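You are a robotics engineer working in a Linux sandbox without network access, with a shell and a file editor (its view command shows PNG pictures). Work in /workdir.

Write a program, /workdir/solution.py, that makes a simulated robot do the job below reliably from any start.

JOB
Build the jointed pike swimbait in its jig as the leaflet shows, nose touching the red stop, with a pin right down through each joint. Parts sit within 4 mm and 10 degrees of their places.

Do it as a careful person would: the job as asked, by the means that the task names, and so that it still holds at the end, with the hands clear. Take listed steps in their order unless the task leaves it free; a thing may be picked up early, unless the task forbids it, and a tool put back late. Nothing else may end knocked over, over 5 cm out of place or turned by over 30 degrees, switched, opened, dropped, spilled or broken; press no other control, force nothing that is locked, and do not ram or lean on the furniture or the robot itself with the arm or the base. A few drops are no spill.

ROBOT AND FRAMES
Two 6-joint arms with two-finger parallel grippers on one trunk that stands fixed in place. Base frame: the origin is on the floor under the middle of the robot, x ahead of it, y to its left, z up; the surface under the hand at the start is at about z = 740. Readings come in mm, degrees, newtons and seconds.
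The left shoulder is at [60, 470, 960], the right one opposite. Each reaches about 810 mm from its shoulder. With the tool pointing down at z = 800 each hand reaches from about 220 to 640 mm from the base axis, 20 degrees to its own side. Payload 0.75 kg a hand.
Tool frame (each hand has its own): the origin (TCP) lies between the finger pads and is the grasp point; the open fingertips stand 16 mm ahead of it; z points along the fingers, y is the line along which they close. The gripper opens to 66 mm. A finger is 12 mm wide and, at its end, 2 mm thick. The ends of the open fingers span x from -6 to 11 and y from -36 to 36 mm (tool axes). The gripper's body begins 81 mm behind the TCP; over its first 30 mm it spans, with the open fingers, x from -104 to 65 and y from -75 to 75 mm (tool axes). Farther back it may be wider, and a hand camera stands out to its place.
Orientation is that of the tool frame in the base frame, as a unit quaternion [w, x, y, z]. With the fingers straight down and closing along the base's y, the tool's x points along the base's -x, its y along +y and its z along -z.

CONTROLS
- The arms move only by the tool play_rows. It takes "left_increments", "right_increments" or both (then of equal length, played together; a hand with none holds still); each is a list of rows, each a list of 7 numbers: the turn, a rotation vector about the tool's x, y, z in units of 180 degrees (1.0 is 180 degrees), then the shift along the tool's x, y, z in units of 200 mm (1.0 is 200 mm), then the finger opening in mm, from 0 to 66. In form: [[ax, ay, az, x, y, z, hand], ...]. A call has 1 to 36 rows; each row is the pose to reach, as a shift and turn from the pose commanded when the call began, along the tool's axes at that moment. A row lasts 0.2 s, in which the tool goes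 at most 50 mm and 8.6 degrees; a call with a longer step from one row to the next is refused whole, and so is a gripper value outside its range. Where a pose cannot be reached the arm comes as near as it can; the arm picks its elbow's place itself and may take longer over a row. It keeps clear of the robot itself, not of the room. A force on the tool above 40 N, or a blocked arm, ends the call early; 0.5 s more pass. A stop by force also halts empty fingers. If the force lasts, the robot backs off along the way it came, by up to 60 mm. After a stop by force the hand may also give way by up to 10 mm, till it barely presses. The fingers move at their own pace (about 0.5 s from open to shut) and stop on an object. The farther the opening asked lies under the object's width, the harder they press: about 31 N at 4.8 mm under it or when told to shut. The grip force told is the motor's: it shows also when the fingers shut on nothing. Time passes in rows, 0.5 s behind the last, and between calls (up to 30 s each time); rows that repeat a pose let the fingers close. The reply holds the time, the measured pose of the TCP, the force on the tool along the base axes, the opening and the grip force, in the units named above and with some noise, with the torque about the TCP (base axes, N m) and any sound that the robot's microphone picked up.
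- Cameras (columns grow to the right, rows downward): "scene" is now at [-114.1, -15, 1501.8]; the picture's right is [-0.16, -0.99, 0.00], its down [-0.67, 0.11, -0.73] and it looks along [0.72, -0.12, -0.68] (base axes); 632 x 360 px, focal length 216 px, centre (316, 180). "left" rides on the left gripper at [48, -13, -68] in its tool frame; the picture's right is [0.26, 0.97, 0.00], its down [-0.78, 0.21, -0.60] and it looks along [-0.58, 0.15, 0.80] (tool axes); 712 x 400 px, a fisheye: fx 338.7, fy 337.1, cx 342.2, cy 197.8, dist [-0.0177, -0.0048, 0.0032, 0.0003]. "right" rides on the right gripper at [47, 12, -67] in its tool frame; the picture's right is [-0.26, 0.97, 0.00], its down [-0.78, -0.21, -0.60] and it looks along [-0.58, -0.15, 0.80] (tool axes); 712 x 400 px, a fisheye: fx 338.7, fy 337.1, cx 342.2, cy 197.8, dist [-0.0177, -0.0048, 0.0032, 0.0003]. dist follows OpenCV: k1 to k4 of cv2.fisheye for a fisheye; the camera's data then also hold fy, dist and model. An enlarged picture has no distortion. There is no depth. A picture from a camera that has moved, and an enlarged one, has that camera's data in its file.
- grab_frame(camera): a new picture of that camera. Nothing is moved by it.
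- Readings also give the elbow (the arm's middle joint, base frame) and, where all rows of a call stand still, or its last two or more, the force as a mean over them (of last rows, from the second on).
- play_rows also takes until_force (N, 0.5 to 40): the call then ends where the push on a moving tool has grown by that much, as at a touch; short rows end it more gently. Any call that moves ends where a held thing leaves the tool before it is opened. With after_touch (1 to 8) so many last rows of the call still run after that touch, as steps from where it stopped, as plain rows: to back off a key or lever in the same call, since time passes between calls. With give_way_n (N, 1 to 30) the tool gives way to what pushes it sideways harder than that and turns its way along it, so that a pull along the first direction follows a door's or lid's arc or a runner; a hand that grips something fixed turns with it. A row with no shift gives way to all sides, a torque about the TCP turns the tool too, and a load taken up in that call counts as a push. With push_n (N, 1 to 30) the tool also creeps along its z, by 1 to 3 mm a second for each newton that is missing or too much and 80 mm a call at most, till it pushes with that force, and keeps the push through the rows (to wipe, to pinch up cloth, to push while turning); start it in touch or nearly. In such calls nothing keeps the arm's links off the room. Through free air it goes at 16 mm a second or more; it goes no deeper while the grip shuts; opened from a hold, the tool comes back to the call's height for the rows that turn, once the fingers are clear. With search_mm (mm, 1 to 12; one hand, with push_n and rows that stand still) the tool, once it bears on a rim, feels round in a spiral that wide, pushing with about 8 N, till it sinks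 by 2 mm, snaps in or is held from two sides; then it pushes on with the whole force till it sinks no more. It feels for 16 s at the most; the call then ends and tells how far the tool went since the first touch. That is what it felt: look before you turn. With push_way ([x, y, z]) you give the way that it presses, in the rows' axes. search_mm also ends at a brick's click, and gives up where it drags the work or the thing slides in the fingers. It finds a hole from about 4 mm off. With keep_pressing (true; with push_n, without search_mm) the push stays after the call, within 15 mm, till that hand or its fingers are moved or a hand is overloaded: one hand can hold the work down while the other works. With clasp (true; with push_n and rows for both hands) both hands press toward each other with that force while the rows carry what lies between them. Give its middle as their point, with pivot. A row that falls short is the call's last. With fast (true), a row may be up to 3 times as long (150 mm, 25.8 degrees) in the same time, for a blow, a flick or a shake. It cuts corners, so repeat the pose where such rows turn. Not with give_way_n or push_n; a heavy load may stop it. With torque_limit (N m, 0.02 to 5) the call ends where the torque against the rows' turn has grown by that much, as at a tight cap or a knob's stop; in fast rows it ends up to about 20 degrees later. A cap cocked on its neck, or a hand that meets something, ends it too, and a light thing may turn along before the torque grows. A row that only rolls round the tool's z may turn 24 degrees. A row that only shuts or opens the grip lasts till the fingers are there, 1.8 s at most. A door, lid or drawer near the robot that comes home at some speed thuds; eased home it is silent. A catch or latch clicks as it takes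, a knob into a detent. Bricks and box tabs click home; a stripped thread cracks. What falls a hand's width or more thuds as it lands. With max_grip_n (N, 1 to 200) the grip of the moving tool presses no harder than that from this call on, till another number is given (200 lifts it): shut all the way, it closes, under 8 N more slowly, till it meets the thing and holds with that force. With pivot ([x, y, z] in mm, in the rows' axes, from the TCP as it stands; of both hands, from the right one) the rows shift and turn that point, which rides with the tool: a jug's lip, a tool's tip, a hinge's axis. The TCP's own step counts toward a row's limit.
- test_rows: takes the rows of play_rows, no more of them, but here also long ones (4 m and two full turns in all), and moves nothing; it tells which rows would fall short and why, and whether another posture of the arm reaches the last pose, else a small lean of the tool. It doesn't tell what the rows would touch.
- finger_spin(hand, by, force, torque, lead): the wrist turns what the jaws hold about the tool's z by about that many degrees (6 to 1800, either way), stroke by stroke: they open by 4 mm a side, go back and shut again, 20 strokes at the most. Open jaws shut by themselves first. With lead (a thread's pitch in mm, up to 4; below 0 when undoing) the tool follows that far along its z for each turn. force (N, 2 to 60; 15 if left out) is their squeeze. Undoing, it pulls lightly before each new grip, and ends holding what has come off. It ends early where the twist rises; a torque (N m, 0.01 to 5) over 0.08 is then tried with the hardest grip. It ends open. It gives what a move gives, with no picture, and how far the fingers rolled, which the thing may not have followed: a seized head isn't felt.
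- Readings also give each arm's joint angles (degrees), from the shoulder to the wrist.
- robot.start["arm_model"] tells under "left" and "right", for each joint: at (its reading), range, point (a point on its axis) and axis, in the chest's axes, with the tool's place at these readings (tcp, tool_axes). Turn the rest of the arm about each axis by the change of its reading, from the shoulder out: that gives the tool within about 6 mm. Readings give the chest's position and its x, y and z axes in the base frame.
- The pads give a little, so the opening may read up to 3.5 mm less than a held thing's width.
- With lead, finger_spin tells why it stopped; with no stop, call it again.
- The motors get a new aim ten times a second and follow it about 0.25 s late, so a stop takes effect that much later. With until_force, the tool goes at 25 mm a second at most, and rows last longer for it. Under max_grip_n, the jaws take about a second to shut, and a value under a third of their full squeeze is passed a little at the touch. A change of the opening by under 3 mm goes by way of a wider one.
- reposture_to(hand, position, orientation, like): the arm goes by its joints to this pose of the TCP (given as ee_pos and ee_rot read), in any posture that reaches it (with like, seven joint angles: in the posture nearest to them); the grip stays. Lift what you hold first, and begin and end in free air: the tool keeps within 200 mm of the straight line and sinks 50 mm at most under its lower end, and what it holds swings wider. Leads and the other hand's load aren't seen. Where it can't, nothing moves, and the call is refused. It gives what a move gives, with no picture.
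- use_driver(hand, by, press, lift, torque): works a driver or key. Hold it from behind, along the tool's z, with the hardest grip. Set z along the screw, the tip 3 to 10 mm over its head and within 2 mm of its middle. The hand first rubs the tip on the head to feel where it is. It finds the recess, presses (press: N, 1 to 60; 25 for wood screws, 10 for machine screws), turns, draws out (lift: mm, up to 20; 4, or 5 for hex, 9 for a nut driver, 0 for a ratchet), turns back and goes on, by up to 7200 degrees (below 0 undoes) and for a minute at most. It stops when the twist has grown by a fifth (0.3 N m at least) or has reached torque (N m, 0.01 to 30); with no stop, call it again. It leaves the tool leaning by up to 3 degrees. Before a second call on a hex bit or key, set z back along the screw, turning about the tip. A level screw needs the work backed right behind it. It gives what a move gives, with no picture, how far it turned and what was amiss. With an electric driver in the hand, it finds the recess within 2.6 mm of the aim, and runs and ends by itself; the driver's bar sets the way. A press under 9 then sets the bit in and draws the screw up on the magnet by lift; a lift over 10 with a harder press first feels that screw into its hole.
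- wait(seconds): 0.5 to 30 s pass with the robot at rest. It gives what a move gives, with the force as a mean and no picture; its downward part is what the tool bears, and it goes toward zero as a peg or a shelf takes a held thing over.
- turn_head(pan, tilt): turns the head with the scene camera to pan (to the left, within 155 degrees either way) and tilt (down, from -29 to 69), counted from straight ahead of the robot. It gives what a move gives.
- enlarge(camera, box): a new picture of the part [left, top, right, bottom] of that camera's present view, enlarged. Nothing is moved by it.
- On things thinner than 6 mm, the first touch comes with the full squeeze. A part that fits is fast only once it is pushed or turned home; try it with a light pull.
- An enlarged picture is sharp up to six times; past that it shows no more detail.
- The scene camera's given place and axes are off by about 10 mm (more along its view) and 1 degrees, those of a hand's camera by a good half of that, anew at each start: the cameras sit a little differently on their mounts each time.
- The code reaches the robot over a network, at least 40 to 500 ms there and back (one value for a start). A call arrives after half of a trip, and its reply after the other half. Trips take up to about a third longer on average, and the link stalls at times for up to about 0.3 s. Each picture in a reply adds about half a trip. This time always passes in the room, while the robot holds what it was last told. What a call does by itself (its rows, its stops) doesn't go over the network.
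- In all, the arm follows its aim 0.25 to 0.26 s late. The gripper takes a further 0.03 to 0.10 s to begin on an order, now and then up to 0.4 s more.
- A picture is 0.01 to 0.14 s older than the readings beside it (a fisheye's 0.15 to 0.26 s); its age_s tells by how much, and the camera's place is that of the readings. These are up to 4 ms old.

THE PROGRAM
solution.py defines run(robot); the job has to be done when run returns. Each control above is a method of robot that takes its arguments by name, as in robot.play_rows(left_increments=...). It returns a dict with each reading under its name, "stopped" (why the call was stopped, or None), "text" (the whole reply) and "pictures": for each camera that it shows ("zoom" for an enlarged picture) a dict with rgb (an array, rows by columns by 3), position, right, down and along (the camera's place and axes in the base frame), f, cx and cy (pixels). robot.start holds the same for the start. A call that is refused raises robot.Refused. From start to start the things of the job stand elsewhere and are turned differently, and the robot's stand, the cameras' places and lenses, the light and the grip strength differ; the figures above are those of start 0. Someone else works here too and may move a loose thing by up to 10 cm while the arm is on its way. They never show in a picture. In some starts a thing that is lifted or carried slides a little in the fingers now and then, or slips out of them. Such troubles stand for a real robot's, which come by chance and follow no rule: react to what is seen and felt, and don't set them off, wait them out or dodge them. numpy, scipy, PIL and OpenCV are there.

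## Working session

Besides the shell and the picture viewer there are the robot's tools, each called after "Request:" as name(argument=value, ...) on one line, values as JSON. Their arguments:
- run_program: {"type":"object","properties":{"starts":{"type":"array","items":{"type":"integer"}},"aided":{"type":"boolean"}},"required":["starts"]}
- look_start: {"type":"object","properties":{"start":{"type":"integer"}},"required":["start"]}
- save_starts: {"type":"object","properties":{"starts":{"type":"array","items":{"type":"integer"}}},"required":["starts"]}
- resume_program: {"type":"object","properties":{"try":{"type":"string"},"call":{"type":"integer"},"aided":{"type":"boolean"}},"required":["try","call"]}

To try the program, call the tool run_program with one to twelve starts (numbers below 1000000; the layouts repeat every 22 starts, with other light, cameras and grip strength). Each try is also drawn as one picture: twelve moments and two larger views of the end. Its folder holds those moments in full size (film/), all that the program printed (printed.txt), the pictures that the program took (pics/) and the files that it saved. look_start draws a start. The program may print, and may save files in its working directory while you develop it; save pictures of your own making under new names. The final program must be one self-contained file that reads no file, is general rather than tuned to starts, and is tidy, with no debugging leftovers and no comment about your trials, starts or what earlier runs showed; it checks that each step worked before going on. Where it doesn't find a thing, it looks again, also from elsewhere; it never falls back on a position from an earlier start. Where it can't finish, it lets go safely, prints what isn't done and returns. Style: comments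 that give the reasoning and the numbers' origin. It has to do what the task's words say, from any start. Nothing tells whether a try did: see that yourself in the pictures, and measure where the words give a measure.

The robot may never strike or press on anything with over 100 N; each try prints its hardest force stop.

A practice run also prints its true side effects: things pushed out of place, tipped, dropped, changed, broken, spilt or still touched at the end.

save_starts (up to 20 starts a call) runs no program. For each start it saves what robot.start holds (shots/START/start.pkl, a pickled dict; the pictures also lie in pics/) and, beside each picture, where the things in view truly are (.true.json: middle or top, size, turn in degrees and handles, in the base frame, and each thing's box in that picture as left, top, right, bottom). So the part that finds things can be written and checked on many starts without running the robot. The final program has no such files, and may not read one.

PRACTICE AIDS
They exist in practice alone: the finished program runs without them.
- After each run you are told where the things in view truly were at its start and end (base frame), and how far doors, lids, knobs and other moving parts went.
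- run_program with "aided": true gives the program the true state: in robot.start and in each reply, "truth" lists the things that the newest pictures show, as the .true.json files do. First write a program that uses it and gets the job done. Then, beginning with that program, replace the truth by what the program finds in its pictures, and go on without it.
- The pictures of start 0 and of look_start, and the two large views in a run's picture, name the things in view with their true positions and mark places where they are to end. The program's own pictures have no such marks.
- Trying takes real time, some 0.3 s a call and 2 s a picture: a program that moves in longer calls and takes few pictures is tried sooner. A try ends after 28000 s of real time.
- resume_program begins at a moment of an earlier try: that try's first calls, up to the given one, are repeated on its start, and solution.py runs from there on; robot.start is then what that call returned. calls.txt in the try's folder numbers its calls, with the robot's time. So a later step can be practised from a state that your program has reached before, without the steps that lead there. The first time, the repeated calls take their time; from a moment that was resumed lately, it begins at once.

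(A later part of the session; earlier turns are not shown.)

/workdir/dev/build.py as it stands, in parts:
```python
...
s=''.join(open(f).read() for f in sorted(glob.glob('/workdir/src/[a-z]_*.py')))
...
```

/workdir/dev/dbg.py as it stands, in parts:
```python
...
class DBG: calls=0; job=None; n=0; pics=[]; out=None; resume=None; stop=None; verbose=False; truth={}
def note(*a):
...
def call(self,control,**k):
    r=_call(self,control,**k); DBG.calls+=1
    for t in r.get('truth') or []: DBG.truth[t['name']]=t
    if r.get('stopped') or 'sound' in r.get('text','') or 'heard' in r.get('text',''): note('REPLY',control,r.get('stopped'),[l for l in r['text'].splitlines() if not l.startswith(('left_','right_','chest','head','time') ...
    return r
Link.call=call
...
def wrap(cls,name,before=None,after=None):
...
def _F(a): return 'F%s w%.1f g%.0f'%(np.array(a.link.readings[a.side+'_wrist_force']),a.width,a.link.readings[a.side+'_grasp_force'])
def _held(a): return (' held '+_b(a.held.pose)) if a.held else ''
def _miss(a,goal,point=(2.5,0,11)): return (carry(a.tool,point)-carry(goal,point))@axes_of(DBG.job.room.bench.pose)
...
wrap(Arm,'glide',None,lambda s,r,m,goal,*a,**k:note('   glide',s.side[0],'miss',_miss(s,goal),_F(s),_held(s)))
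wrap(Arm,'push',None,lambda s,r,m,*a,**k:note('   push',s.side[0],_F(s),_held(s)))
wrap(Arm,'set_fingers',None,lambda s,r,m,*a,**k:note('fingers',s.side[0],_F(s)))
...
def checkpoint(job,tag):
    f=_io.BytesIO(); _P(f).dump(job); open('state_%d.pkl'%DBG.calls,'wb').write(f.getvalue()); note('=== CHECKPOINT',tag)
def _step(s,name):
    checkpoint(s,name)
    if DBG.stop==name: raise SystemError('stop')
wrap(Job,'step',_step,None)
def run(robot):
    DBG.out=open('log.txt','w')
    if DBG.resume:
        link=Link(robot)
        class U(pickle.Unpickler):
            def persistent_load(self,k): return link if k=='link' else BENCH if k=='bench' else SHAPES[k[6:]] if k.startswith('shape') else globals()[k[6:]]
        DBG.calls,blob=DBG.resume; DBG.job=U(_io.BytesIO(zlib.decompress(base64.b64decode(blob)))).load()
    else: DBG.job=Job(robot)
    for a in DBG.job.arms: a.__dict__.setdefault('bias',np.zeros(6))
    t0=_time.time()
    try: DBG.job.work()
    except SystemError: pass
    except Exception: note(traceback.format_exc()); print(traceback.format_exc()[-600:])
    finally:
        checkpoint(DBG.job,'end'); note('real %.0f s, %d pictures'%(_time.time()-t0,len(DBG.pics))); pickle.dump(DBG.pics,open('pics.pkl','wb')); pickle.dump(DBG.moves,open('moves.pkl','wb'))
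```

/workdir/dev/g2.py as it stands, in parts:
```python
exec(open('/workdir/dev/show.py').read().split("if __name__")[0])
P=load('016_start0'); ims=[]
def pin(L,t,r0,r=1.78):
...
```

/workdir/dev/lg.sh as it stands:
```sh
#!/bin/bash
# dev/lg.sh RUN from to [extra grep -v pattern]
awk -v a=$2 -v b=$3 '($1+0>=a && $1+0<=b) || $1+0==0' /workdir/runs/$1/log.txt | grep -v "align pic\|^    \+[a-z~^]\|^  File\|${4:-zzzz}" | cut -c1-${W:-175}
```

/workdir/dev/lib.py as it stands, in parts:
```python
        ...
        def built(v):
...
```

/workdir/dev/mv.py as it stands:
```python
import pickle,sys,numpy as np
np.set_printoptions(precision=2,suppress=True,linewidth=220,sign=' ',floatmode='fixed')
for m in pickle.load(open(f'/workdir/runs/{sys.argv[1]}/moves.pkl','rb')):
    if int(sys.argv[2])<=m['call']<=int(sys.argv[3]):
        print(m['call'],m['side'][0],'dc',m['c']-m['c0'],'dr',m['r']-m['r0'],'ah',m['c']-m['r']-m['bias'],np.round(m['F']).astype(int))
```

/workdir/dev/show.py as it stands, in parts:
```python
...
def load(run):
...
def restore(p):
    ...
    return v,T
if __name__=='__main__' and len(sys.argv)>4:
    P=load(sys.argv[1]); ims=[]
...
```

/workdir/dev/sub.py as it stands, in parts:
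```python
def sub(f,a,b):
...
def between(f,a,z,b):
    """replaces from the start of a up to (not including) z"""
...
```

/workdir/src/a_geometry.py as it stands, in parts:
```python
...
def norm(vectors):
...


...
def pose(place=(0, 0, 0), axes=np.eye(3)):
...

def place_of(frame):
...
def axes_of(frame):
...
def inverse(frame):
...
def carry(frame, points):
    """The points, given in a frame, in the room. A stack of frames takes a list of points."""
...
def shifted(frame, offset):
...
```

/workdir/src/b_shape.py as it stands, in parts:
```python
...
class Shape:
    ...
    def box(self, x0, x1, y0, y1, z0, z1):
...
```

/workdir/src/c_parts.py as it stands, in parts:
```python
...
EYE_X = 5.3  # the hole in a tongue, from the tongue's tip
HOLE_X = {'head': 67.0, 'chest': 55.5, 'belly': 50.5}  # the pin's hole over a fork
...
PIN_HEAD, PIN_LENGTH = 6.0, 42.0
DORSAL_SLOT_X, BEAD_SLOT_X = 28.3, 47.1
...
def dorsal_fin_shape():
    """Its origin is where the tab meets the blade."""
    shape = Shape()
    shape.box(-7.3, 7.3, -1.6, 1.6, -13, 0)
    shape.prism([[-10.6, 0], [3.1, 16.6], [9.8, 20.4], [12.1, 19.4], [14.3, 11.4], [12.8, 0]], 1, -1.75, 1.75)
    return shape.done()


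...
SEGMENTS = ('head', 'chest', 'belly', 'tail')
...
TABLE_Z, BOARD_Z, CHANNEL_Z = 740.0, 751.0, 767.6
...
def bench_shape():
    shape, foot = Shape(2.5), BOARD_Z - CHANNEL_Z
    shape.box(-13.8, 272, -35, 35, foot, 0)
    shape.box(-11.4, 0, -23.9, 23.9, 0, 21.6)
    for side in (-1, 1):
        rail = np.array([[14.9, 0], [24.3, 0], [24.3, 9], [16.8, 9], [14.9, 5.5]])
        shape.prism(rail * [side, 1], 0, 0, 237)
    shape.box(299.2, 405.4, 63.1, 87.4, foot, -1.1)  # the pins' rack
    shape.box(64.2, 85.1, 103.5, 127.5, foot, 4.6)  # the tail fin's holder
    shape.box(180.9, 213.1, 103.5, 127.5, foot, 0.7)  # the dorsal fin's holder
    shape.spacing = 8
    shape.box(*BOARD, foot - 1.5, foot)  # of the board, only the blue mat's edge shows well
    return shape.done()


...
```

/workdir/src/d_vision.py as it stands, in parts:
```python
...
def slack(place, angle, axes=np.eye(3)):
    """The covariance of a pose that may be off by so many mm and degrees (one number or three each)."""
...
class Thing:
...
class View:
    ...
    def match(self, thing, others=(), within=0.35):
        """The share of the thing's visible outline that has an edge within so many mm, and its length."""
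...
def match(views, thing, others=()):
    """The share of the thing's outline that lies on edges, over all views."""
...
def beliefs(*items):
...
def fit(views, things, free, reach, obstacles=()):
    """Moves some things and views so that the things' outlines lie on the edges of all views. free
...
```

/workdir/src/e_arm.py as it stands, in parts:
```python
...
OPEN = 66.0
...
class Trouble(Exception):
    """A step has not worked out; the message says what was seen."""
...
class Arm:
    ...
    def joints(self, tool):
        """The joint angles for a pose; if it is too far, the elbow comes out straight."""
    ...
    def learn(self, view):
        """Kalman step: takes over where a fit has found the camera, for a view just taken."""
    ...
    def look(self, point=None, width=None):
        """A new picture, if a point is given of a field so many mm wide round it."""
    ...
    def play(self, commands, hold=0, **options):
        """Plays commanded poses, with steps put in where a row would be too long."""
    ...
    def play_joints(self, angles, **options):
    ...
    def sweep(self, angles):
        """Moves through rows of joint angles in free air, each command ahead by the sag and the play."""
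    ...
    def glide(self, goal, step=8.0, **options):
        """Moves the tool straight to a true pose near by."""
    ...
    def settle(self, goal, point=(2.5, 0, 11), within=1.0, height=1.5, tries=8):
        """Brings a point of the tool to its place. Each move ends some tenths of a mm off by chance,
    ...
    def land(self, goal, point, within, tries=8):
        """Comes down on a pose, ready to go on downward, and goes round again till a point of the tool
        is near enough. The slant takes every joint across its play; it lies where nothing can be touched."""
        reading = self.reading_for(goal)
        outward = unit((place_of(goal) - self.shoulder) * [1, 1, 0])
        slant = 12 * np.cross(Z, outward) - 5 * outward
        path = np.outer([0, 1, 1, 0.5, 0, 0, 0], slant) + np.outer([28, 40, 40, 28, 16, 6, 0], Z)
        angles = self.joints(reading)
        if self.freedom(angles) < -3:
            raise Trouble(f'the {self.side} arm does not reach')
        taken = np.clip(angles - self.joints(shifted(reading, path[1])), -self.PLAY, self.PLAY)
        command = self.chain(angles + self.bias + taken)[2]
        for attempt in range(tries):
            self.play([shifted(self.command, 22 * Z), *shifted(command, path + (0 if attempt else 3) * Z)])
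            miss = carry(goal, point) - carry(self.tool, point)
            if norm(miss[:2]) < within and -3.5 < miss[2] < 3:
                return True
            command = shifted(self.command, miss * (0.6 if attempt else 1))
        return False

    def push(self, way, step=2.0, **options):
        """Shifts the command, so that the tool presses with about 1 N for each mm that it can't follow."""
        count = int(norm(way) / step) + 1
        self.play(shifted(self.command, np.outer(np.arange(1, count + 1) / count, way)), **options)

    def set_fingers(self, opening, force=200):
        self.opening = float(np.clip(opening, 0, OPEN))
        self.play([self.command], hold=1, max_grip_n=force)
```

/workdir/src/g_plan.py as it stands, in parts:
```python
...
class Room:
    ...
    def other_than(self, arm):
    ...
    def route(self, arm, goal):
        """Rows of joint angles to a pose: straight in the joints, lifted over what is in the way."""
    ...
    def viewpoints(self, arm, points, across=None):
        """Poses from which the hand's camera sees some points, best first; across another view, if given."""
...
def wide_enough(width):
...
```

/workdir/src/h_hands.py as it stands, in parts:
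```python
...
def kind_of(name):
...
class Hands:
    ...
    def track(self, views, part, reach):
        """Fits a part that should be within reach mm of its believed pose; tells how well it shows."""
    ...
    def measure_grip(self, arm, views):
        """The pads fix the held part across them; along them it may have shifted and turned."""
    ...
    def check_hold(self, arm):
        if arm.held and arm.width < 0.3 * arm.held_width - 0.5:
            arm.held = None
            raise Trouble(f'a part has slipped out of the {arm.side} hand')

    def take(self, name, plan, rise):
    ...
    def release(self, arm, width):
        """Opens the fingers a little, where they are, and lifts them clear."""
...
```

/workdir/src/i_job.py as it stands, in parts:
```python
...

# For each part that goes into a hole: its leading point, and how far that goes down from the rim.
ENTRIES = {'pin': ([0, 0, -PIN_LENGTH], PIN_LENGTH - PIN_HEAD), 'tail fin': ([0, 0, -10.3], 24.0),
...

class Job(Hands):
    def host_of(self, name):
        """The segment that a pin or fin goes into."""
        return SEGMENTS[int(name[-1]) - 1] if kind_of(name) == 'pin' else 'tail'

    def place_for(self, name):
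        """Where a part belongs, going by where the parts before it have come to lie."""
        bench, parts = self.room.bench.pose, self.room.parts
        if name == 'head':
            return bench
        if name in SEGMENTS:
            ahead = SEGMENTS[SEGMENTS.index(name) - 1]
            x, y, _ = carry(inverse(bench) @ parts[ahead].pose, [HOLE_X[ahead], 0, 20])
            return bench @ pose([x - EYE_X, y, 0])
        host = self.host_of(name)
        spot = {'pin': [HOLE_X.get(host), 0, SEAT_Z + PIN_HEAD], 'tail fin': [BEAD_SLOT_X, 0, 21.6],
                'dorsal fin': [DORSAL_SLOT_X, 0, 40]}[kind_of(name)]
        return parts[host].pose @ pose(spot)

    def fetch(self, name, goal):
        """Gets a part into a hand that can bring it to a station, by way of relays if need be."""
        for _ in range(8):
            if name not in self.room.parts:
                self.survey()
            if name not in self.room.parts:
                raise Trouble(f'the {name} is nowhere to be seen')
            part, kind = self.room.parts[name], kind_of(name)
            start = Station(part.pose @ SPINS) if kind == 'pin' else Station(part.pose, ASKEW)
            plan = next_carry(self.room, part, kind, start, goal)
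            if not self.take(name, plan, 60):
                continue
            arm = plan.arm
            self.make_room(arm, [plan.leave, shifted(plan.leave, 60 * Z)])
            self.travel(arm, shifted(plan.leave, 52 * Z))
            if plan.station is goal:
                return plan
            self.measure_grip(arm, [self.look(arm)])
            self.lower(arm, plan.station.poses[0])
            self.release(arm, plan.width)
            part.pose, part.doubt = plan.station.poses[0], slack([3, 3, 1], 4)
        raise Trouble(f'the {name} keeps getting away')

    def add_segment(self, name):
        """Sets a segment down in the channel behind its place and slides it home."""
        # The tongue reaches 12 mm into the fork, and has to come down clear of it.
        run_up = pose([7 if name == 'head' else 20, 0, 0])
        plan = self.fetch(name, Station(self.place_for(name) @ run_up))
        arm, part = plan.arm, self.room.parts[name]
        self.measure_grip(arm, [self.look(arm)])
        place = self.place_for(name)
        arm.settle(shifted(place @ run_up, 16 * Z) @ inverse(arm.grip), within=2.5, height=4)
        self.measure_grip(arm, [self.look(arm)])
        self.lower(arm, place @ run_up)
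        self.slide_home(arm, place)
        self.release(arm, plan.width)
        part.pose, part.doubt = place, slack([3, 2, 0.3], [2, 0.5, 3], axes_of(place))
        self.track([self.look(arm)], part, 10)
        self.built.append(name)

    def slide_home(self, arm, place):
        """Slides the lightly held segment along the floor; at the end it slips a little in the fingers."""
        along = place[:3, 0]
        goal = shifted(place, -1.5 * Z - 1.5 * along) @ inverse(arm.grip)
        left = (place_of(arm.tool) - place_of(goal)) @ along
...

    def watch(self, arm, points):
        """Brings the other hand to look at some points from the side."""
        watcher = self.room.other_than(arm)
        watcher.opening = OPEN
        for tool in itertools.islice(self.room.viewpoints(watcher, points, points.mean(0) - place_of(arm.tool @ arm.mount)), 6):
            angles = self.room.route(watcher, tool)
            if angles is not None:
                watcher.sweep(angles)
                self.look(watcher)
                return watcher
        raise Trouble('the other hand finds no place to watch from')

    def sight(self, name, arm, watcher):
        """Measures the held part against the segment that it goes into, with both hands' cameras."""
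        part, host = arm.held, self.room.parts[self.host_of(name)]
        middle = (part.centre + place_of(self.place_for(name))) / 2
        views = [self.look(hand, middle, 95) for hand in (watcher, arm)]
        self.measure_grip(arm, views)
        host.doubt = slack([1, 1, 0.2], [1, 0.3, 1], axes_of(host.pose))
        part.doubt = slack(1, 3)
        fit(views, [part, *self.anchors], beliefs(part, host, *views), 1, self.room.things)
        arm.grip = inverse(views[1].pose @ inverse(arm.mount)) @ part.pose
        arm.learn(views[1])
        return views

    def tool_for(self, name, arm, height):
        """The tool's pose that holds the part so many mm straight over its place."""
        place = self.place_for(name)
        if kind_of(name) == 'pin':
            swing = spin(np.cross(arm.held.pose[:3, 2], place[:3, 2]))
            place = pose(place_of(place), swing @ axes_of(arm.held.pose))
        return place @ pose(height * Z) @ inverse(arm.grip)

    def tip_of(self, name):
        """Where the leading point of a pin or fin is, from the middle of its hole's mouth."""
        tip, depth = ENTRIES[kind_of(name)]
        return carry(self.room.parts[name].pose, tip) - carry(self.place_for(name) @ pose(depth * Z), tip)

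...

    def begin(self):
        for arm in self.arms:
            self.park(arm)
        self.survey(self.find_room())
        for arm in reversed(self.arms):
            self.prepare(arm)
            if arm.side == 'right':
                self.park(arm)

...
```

```bash
cd /workdir
cat > dev/g5.py <<'EOF'
exec(open('/workdir/dev/show.py').read().split("if __name__")[0])
P=load('016_start0'); src=open('src/c_parts.py').read()
for f in (-15.6,-16.6,-17.3,-18,-19):
    g=dict(globals()); exec(src.replace('BOARD_Z - CHANNEL_Z',str(f)),g); out=[]
    for i in (6,7,9,10,25,29,30,32):
        v,T=restore(P[i]); b=Thing(g['BENCH'],T['bench'].pose); O=[t for k,t in T.items() if k!='bench']
        fit([v],[b],{v:(v.pose,slack(3,1))},2,O); out.append(v.match(b,O)[0])
    print(f,np.array(out),np.mean(out).round(3))
EOF
python3 dev/g5.py
python3 - <<'EOF'
exec(open('/workdir/dev/sub.py').read())
sub('src/c_parts.py',"shape.box(-7.3, 7.3, -1.6, 1.6, -13, 0)","shape.box(-7.3, 7.3, -1.6, 1.6, -15, 0)")
sub('src/e_arm.py',"""        path = np.outer([0, 1, 1, 0.5, 0, 0, 0], slant) + np.outer([28, 40, 40, 28, 16, 6, 0], Z)
""","""        path = np.outer([0, 1, 1, 0.5, 0, 0, 0], slant) + np.outer([28, 40, 40, 28, 16, 6, 0], Z)
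        # The waist has no part in going down: backed into the middle of its play, it can't creep on.
        back = np.radians(0.8 * self.PLAY[0]) * np.cross(Z, place_of(goal) - self.shoulder)
""")
sub('src/e_arm.py',"""            self.play([shifted(self.command, 22 * Z), *shifted(command, path + (0 if attempt else 3) * Z)])
""","""            command = shifted(command, (0 if attempt else 3) * Z)
            self.play([shifted(self.command, 22 * Z), *shifted(command, path), shifted(command, back)])
""")
sub('src/e_arm.py',"command = shifted(self.command, miss * (0.6 if attempt else 1))","command = shifted(command, miss * (0.6 if attempt else 1))")
between('src/e_arm.py',"    def push(self, way","    def set_fingers",'''    def sink(self, goal, point, force=8):
        """Goes on straight down till a point of the tool is at its goal's height, or till the tool
        presses with about so many N, which is one for each mm that it lags. True if it got there."""
        lead = (place_of(self.reading) - place_of(self.command))[2]
        for _ in range(12):
            miss = carry(goal, point) - carry(self.tool, point)
            lag = (place_of(self.reading) - place_of(self.command))[2] - lead
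            if miss[2] > -1 or lag > force:
                break
            way = np.r_[0.6 * miss[:2], max(miss[2] - 1, -7, lag - force - 2)]
            self.play(shifted(self.command, np.outer([1 / 3, 2 / 3, 1], way)))
        return miss[2] > -1

    def relax(self):
        """Stops pressing, so that the hand doesn't jump when it lets go."""
        self.play_joints((self.joints(self.reading) + self.bias)[None])
        self.taken = np.zeros(6)

''')
sub('src/h_hands.py',"""        arm.held = None
        arm.set_fingers(wide_enough(width))
""","""        arm.relax()
        arm.held = None
        arm.set_fingers(wide_enough(width))
""")
between('src/i_job.py',"# For each part that goes into a hole","class Job",'''# For each part that goes into a hole: its leading point, and how far that goes down from the mouth.
ENTRIES = {'pin': ([0, 0, -PIN_LENGTH], PIN_LENGTH - PIN_HEAD), 'tail fin': ([0, 0, -10.3], 24.0),
           'dorsal fin': ([0, 0, -15], 13.5)}


''')
between('src/i_job.py',"        if name == 'head':\n            return bench\n","        host = self.host_of(name)\n        spot",'''        if name == 'head':
            return bench
        if name in SEGMENTS:
            ahead = SEGMENTS[SEGMENTS.index(name) - 1]
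            x, y, _ = carry(inverse(bench) @ parts[ahead].pose, [HOLE_X[ahead], 0, 20])
            # The eye's play lets each joint come a little back toward the channel's middle.
            return bench @ pose([x - EYE_X, y - np.clip(y, -0.5, 0.5), 0])
''')
sub('src/i_job.py',"'dorsal fin': [DORSAL_SLOT_X, 0, 40]","'dorsal fin': [DORSAL_SLOT_X, 0, 41.5]")
between('src/i_job.py',"    def watch(self, arm, points):","    def tool_for(",'''    def watch(self, arm, points):
        """Brings the other hand to look at some points along this one's closing axis."""
        watcher = self.room.other_than(arm)
        watcher.opening = OPEN
        for tool in itertools.islice(self.room.viewpoints(watcher, points, np.cross(Z, arm.tool[:3, 1])), 6):
            angles = self.room.route(watcher, tool)
            if angles is not None:
                watcher.sweep(angles)
                self.look(watcher)
                return watcher
        raise Trouble('the other hand finds no place to watch from')

    def review(self, views, *others):
        """Fits the fish anew, since its loose segments get nudged; pins and fins go with them."""
        parts = self.room.parts
        segments = [parts[name] for name in self.built if name in SEGMENTS]
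        seats = {name: inverse(parts[self.host_of(name)].pose) @ parts[name].pose
                 for name in self.built if name not in SEGMENTS}
        for segment in segments:
            segment.doubt = slack([1.5, 1.5, 0.2], [1.5, 0.3, 1.5], axes_of(segment.pose))
        fit(views, [*others, *segments, self.room.bench], beliefs(*others, *segments, *views), 2, self.room.things)
        for name, seat in seats.items():
            parts[name].pose = parts[self.host_of(name)].pose @ seat

    def sight(self, name, arm, watcher):
        """Measures the held part against the segment that it goes into, with both hands' cameras."""
        part, (tip, depth) = arm.held, ENTRIES[kind_of(name)]
        middle = (part.centre + carry(self.place_for(name), tip) + depth * Z) / 2
        views = [self.look(hand, middle, 95) for hand in (watcher, arm)]
        self.measure_grip(arm, views)
        part.doubt = slack(1, 3)
        self.review(views, part)
        arm.grip = inverse(views[1].pose @ inverse(arm.mount)) @ part.pose
        arm.learn(views[1])
        return views

''')
between('src/i_job.py',"        self.look(arm)\n        arm.glide(self.tool_for(name, arm, depth + 15))","    def begin(self):",'''        self.look(arm)
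        arm.glide(self.tool_for(name, arm, depth + 15))
        mouth = carry(self.place_for(name), tip) + depth * Z
        watcher = self.watch(arm, mouth + np.outer([4, 15, 30], Z))
        self.sight(name, arm, watcher)
        arm.settle(self.tool_for(name, arm, depth + 12), within=3, height=3)
        for _ in range(8):
            arm.land(self.tool_for(name, arm, depth + 4), carry(arm.grip, tip), 0.8)
            self.sight(name, arm, watcher)
            if norm(self.tip_of(name)[:2]) > 1.0:
                continue
            arm.sink(self.tool_for(name, arm, depth - 5), carry(arm.grip, tip), 6)
            self.sight(name, arm, watcher)
            if self.tip_of(name)[2] < -3:
                break
        else:
            raise Trouble(f"the {name} doesn't find its hole")
        # The fingers stop short of the segment's back; once through the eye, a pin drops by itself.
        arm.sink(self.tool_for(name, arm, 12 if kind == 'pin' else -2), [2.5, 0, 11], 10)
        self.release(arm, plan.width)
        part.pose, part.doubt = self.place_for(name), slack([0.5, 0.5, 5], 3)
        view = self.look(watcher, mouth, 95)
        self.review([view])
        self.track([view], part, 6)
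        self.built.append(name)

''')
sub('src/i_job.py',"""        self.track([self.look(arm)], part, 10)
        self.built.append(name)
""","""        view = self.look(arm)
        self.track([view], part, 10)
        self.built.append(name)
        self.review([view])
""")
sub('dev/dbg.py',"wrap(Arm,'push',None,lambda s,r,m,*a,**k:note('   push',s.side[0],_F(s),_held(s)))","wrap(Arm,'sink',lambda s,*a,**k:DBG.calls,lambda s,r,m,goal,point,*a,**k:note('sink',s.side[0],r,DBG.calls-m,'miss',_miss(s,goal,point),_F(s)))")
sub('dev/dbg.py',"    checkpoint(s,name)\n","    checkpoint(s,name+' real %.0f cpu %.0f'%(_time.time()-DBG.t0,_time.process_time())); _truth()\n")
sub('dev/dbg.py',"def _step(s,name):","""def _truth():
    T=DBG.truth; j=T.get('swimbait jig')
    if j: note('TRUTH',*['%s %s y%.0f t%.0f;'%(k.replace('pike ','')[:9],np.array([j['centre'][1]+128.5-t['centre'][1],t['centre'][0]-j['centre'][0],t['centre'][2]-769]).round().astype(int),(t['yaw']-j['yaw']+180)%360-180,t['tilt']) for k,t in T.items() if k.startswith(('pike','hinge','tail','dorsal')) and abs(t['centre'][0]-j['centre'][0])<30])
def _step(s,name):""")
sub('dev/dbg.py',"    for t in r.get('truth') or []: DBG.truth[t['name']]=t\n","""    for t in r.get('truth') or []:
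        if 'yaw' in t: DBG.truth[t['name']+(str(int((t['centre'][1]+2000)//22)) if 'pin' in t['name'] else '')]=t
""")
sub('dev/dbg.py',"    t0=_time.time()\n","    t0=DBG.t0=_time.time()\n")
sub('dev/dbg.py',"checkpoint(DBG.job,'end');","checkpoint(DBG.job,'end'); _truth();")
EOF
python3 dev/res.py 021_start0 247
```

```text
-15.6 [0.56 0.6  0.6  0.61 0.54 0.62 0.93 0.63] 0.636
-16.6 [0.59 0.6  0.61 0.59 0.54 0.85 0.95 0.64] 0.671
-17.3 [0.6  0.6  0.6  0.6  0.55 0.85 0.95 0.62] 0.671
-18 [0.6  0.6  0.59 0.62 0.54 0.74 0.94 0.6 ] 0.654
-19 [0.58 0.58 0.55 0.61 0.53 0.63 0.91 0.56] 0.619
1814 lines
```

Request:
resume_program(try="021_start0", call=247, aided=true)

```text
start 0: the program ran to its end; ended at 566 s after 90 calls; force stops 0; side effects: pk tail is still touched; picture: runs/022_start0/film.png
truly, at the start (base frame, mm): pike head middle [379.0, 300.0, 761.0], turned -109.0 degrees; pike chest segment middle [467.0, 223.0, 773.0], turned -5.0 degrees; pike belly segment middle [389.0, 1.0, 762.0], turned -178.0 degrees; pike tail segment middle [585.0, 369.0, 772.0], turned 75.0 degrees; hinge pin middle [559.0, -139.0, 772.0], turned -90.0 degrees; hinge pin middle [559.0, -209.0, 772.0], turned -90.0 degrees; tail fin middle [600.0, 72.0, 774.0], turned -90.0 degrees; dorsal fin middle [600.0, -22.0, 779.0], turned -90.0 degrees; swimbait jig middle [485.0, 47.0, 771.0], turned -90.0 degrees; swimbait board middle [530.0, 50.0, 756.0], turned -90.0 degrees; black lead middle [521.0, -415.0, 742.0]
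truly, at the end (base frame, mm): pike head middle [485.0, 138.0, 790.0], turned -90.0 degrees; pike chest segment middle [484.0, 81.0, 791.0], turned -90.0 degrees; pike belly segment middle [485.0, 32.0, 791.0], turned -88.0 degrees; pike tail segment middle [486.0, -12.0, 790.0], turned -89.0 degrees; hinge pin middle [485.0, 108.0, 794.0], turned -11.0 degrees; hinge pin middle [484.0, 56.0, 794.0], turned -10.0 degrees; hinge pin middle [486.0, 10.0, 794.0], turned -80.0 degrees; tail fin middle [487.0, -59.0, 840.0], turned -91.0 degrees; dorsal fin middle [599.0, -21.0, 779.0], turned -90.0 degrees; swimbait jig middle [483.0, 48.0, 771.0], turned -90.0 degrees; swimbait board middle [528.0, 51.0, 756.0], turned -90.0 degrees; swimbait leaflet middle [762.0, 103.0, 873.0], turned -90.0 degrees; black lead middle [521.0, -415.0, 742.0]; black plug middle [646.0, -395.0, 747.0], turned -90.0 degrees; black plug middle [646.0, -435.0, 747.0], turned -90.0 degrees
rk
    self.step(name)
    ~~~~~~~~~^^^^^^
  File "solution.py", line 1749, in g
    r=f(self,*a,**k)
  File "solution.py", line 1700, in step
    self.add_insert(name)
    ~~~~~~~~~~~~~~~^^^^^^
  File "solution.py", line 1668, in add_insert
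    arm.land(self.tool_for(name, arm, depth + 4), carry(arm.grip, tip), 0.8)
    ~~~~~~~~^^^^^^^^^^^^^^^^^^^^^^^^^^^^^^^^^^^^^^^^^^^^^^^^^^^^^^^^^^^^^^^^
  File "solution.py", line 1749, in g
    r=f(self,*a,**k)
  File "solution.py", line 936, in land
    raise Trouble(f'the {self.side} arm does not reach')
<run_path>.Trouble: the left arm does not reach
```

```bash
cd /workdir; W=160 dev/lg.sh 022_start0 0 600 "track.*pics .[0-9]*,\|   glide"
```

```text
 247  415.3 === CHECKPOINT pin 3 real 0 cpu 1
 247  415.3 take pin 3 right grasp 15 tilt 25>25 to [163.2   2.9  52.7] r[-0.2 -0.2 -0.1]
 248  420.3 travel r [393.8  71.4  85.8] r[ -40.3 -150.3   -8.9] miss [-0.8 -2.1  0.3] q [ 23.  34.  84.  20.  42. 127.] F[-4.  -2.3  0.4] w66.0 g0
 250  420.3 track pin 3 pics [1] 0.74 [385.6  74.2  23.5] r[ 1.9 -3.   0. ] moved [-0.3  0.7 -0.  -3.  -1.9  0. ]
 251  422.9 settle r True 1 miss [-1.5  0.3 -1.2] F[ 0.4 -0.4  1.7] w23.5 g0
 256  428.0 settle r True 5 miss [0.5 0.3 0.8] F[ 4.8  1.6 -2.1] w23.5 g0
 257  429.0 settle r True 1 miss [ 0.9 -0.4  0.9] F[ 0.6 -0.4  1.9] w23.5 g0
 258  430.7 fingers r F[1.2 0.4 1.4] w6.4 g31
 262  440.7 travel r [170.3   0.3 112. ] r[ -27.2 -153.1   -5.8] miss [-0.2  2.2  1.2] q [ 46.  49.  51.   9.  56. 150.] F[-5.3 -5.6  0.9] w6.5 g31
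 269  451.2 SIGHT pin 3 [4, 5] tip [ 0.6 -0.2 15.6] axis [-0.2  1.1] host [112.9   2.    0. ] r[-0.2 -0.2 -0.5] ['0.85', '0.83']
 270  454.5 settle r True 1 miss [ 0.8  0.2 -0.5] F[-2.5 -3.6 -0.1] w6.5 g31
 273  462.1 land r True 3 miss [-0.7  0.   0.3] F[1.5 0.7 3. ] w6.5 g30
 275  462.1 SIGHT pin 3 [6, 7] tip [-1.1 -0.1  3.8] axis [ 1.1 -0.5] host [113.1   1.8   0.1] r[-0.1 -0.2 -0.4] ['0.71', '0.78']
 283  484.2 land r True 8 miss [-0.3  0.2  0.1] F[-1.  -0.9  2.7] w6.5 g31
 285  484.2 SIGHT pin 3 [8, 9] tip [-2.1  0.   1.4] axis [-0.6  0.2] host [114.5   1.    0.1] r[-0.1 -0.2 -0. ] ['0.66', '0.77']
 288  493.6 land r True 3 miss [-0.2  0.4 -0.4] F[0.5 0.7 1.6] w6.5 g31
 290  493.6 SIGHT pin 3 [10, 11] tip [-0.1 -0.3  3.9] axis [-0.4  0.8] host [114.4   0.9   0. ] r[-0.3 -0.2  0. ] ['0.77', '0.86']
 293  499.2 sink r False 3 miss [-1.7  4.8  2.4] F[4.1 3.9 8. ] w6.5 g30
 295  499.2 SIGHT pin 3 [12, 13] tip [-3.4  0.5 -8.2] axis [ 5.7 -1.8] host [114.2   1.5   0.3] r[-2.7 -0.1  0. ] ['0.56', '0.79']
 297  503.6 sink r True 2 miss [ 3.5 -5.3 -7. ] F[-5.4 -5.4  0. ] w6.5 g31
 299  506.0 fingers r F[ 0.8  1.2 -1.1] w23.3 g0
 301  507.7 track pin 3 pics [14] 0.69 [165.8   3.4  45.7] r[-1.9  2.7 -0.1] moved [-0.1 -0.3 -1.2  2.8 -0.8 -0.2]
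 301  507.7 === CHECKPOINT tail fin real 143 cpu 7
 301  507.7 TRUTH head [38  2 21] y0 t0; chest seg [96  1 22] y0 t0; belly seg [144   2  22] y1 t0; tail segm [190   2  21] y1 t0; hinge pin [70  2 25] y79 t0; 
 301  507.7 take tail fin left grasp 86 tilt 41>40 to [207.5   2.5  23.5] r[-0.8  0.   0.3]
 304  521.3 travel l [100.1 113.   71.2] r[-162.    -4.1  -59. ] miss [ 3.2 -0.2  1.5] q [ -28.   61.   41.  -36.   58. -103.] F[-7.8  4.9  0.2] w66.1 g0
 306  521.3 track tail fin pics [16] 0.88 [ 77.3 115.5   4.9] r[-1.1  0.4 -0.4] moved [ 0.8 -0.3  0.2  0.4  1.1 -0.4]
 307  524.0 settle l True 1 miss [ 0.  -0.3  1. ] F[0.1 0.7 2.2] w19.9 g0
 313  530.2 settle l True 6 miss [ 1.2 -0.2  1.1] F[-1.6 -0.2 -1. ] w19.9 g0
 317  534.1 settle l True 4 miss [ 0.5  0.  -0.3] F[-1.2  0.9  1.2] w19.9 g0
 318  535.4 fingers l F[-0.2 -0.1  0.3] w3.2 g31
 322  545.5 travel l [230.5   2.8  87.3] r[168.5   0.8  61.3] miss [1.1 0.4 2.5] q [ -43.   63.   34.  -32.   61. -119.] F[-1.6  1.6  0. ] w3.1 g32
 329  554.8 SIGHT tail fin [19, 20] tip [ 2.3 -1.1 12.2] axis [-8.2  1.5] host [161.7   2.2  -0.1] r[ 0.  -0.1  0.5] ['0.61', '0.69']
 337  565.5 settle l False 8 miss [-1.1 -1.2  8.6] F[-2.8  3.   1. ] w3.1 g31
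 337  565.5 Traceback (most recent call last):
<run_path>.Trouble: the left arm does not reach

 337  565.5 === CHECKPOINT end
 337  565.5 TRUTH head [38  2 21] y0 t0; chest seg [96  1 22] y0 t0; belly seg [144   2  22] y2 t0; tail segm [188   3  21] y1 t0; hinge pin [68  2 25] y79 t0; 
 337  565.5 real 222 s, 21 pictures
```

```bash
cd /workdir; python3 dev/show.py 022_start0 4 390 10 11 12 13 14 16 19 20; python3 dev/mv.py 022_start0 271 298 | cut -c1-165
```

```text
271 r dc [ 0.62 -0.53  2.25 -0.86 -2.42  0.73] dr [ 0.54 -0.53  2.05 -0.85 -2.45  0.48] ah [-0.23  1.17 -0.30  0.17  0.38 -0.31] [-1  0  1]
272 r dc [-0.17  0.51 -0.36  0.12 -0.11 -0.25] dr [-0.09  0.40 -0.10  0.10 -0.28 -0.19] ah [-0.31  1.28 -0.57  0.19  0.55 -0.38] [ 0  0  1]
273 r dc [-0.05  0.06 -0.15  0.01  0.09 -0.04] dr [-0.09  0.21 -0.49  0.18  0.30 -0.23] ah [-0.27  1.13 -0.23  0.03  0.34 -0.18] [ 2  1  3]
276 r dc [ 0.35  0.38 -1.83 -1.11  2.49  1.35] dr [ 0.32  0.27 -1.49 -1.09  2.11  1.42] ah [-0.24  1.25 -0.57  0.00  0.72 -0.26] [ 0  1  1]
277 r dc [-0.22  0.42 -0.26  0.14 -0.12 -0.31] dr [-0.32  0.42 -0.29  0.29  0.17 -0.71] ah [-0.15  1.25 -0.54 -0.15  0.43  0.14] [ 0  0  2]
278 r dc [ 0.03  0.13 -0.26 -0.03  0.13  0.06] dr [ 0.16  0.27 -0.47 -0.21  0.43  0.22] ah [-0.28  1.11 -0.33  0.03  0.12 -0.01] [ 0 -1  2]
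279 r dc [-0.06  0.11 -0.30  0.00  0.20 -0.03] dr [-0.05  0.26 -0.80 -0.08  0.40  0.15] ah [-0.29  0.96  0.16  0.11 -0.08 -0.19] [ 0  1  1]
280 r dc [-0.02 -0.11  0.31  0.04 -0.20 -0.07] dr [-0.11 -0.18  0.59  0.12 -0.39 -0.23] ah [-0.19  1.03 -0.12  0.04  0.11 -0.03] [ 0  0  2]
281 r dc [ 0.05 -0.01 -0.02 -0.03  0.03  0.07] dr [-0.03 -0.31  0.51  0.17 -0.32 -0.15] ah [-0.11  1.33 -0.65 -0.17  0.45  0.19] [ 0  0  2]
282 r dc [ 0.05  0.10 -0.17 -0.03  0.05  0.07] dr [ 0.20  0.18 -0.30 -0.22  0.35  0.25] ah [-0.26  1.25 -0.51  0.02  0.16  0.01] [-1  0  2]
283 r dc [-0.06  0.14 -0.31  0.01  0.18 -0.04] dr [-0.09  0.32 -0.71 -0.00  0.40 -0.03] ah [-0.23  1.07 -0.11  0.03 -0.06  0.01] [-1 -1  3]
286 r dc [-0.01 -1.38  1.66  0.36 -0.37 -0.37] dr [-0.03 -1.18  1.34  0.16 -0.19 -0.04] ah [-0.22  0.87  0.21  0.23 -0.25 -0.33] [-1 -1  0]
287 r dc [-0.17  0.57 -0.69  0.07  0.14 -0.18] dr [ 0.01  0.31 -0.31 -0.02 -0.20 -0.09] ah [-0.40  1.14 -0.17  0.32  0.09 -0.42] [ 1  1  2]
288 r dc [-0.10  0.05  0.02  0.06 -0.05 -0.13] dr [-0.19  0.31 -0.33  0.09  0.14 -0.12] ah [-0.30  0.89  0.18  0.29 -0.11 -0.43] [ 0  1  2]
291 r dc [-0.02  0.51  0.42  0.14 -0.91 -0.23] dr [ 0.05  0.30  0.70  0.07 -1.33 -0.17] ah [-0.37  1.09 -0.10  0.36  0.31 -0.49] [ 0  0  2]
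292 r dc [-0.02  0.18  0.44  0.10 -0.61 -0.16] dr [-0.21 -0.02  0.33  0.37 -1.02 -0.38] ah [-0.17  1.29  0.01  0.10  0.72 -0.28] [ 3  2  6]
293 r dc [ 0.09 -0.23  1.12  0.09 -0.89 -0.09] dr [-0.08 -0.12  0.45  0.15 -0.81 -0.06] ah [-0.01  1.19  0.67  0.04  0.64 -0.31] [ 4  4  8]
296 r dc [-0.04  0.80 -0.13  0.13 -0.65 -0.21] dr [ 0.11  0.68  0.95 -0.16 -0.43  0.08] ah [-0.15  1.30 -0.41  0.33  0.42 -0.61] [ 0  1  2]
297 r dc [-0.08  1.18 -1.62 -0.03  0.45  0.01] dr [-0.03  1.16 -0.52  0.17 -0.03 -0.19] ah [-0.21  1.32 -1.50  0.12  0.90 -0.41] [-5 -5  0]
298 r dc [ 0.21 -1.32  1.50 -0.12 -0.90  0.41] dr [-0.04  0.11  0.15  0.11 -0.00 -0.21] ah [ 0.04 -0.11 -0.15 -0.11  0.00  0.21] [ 5  4  0]
```

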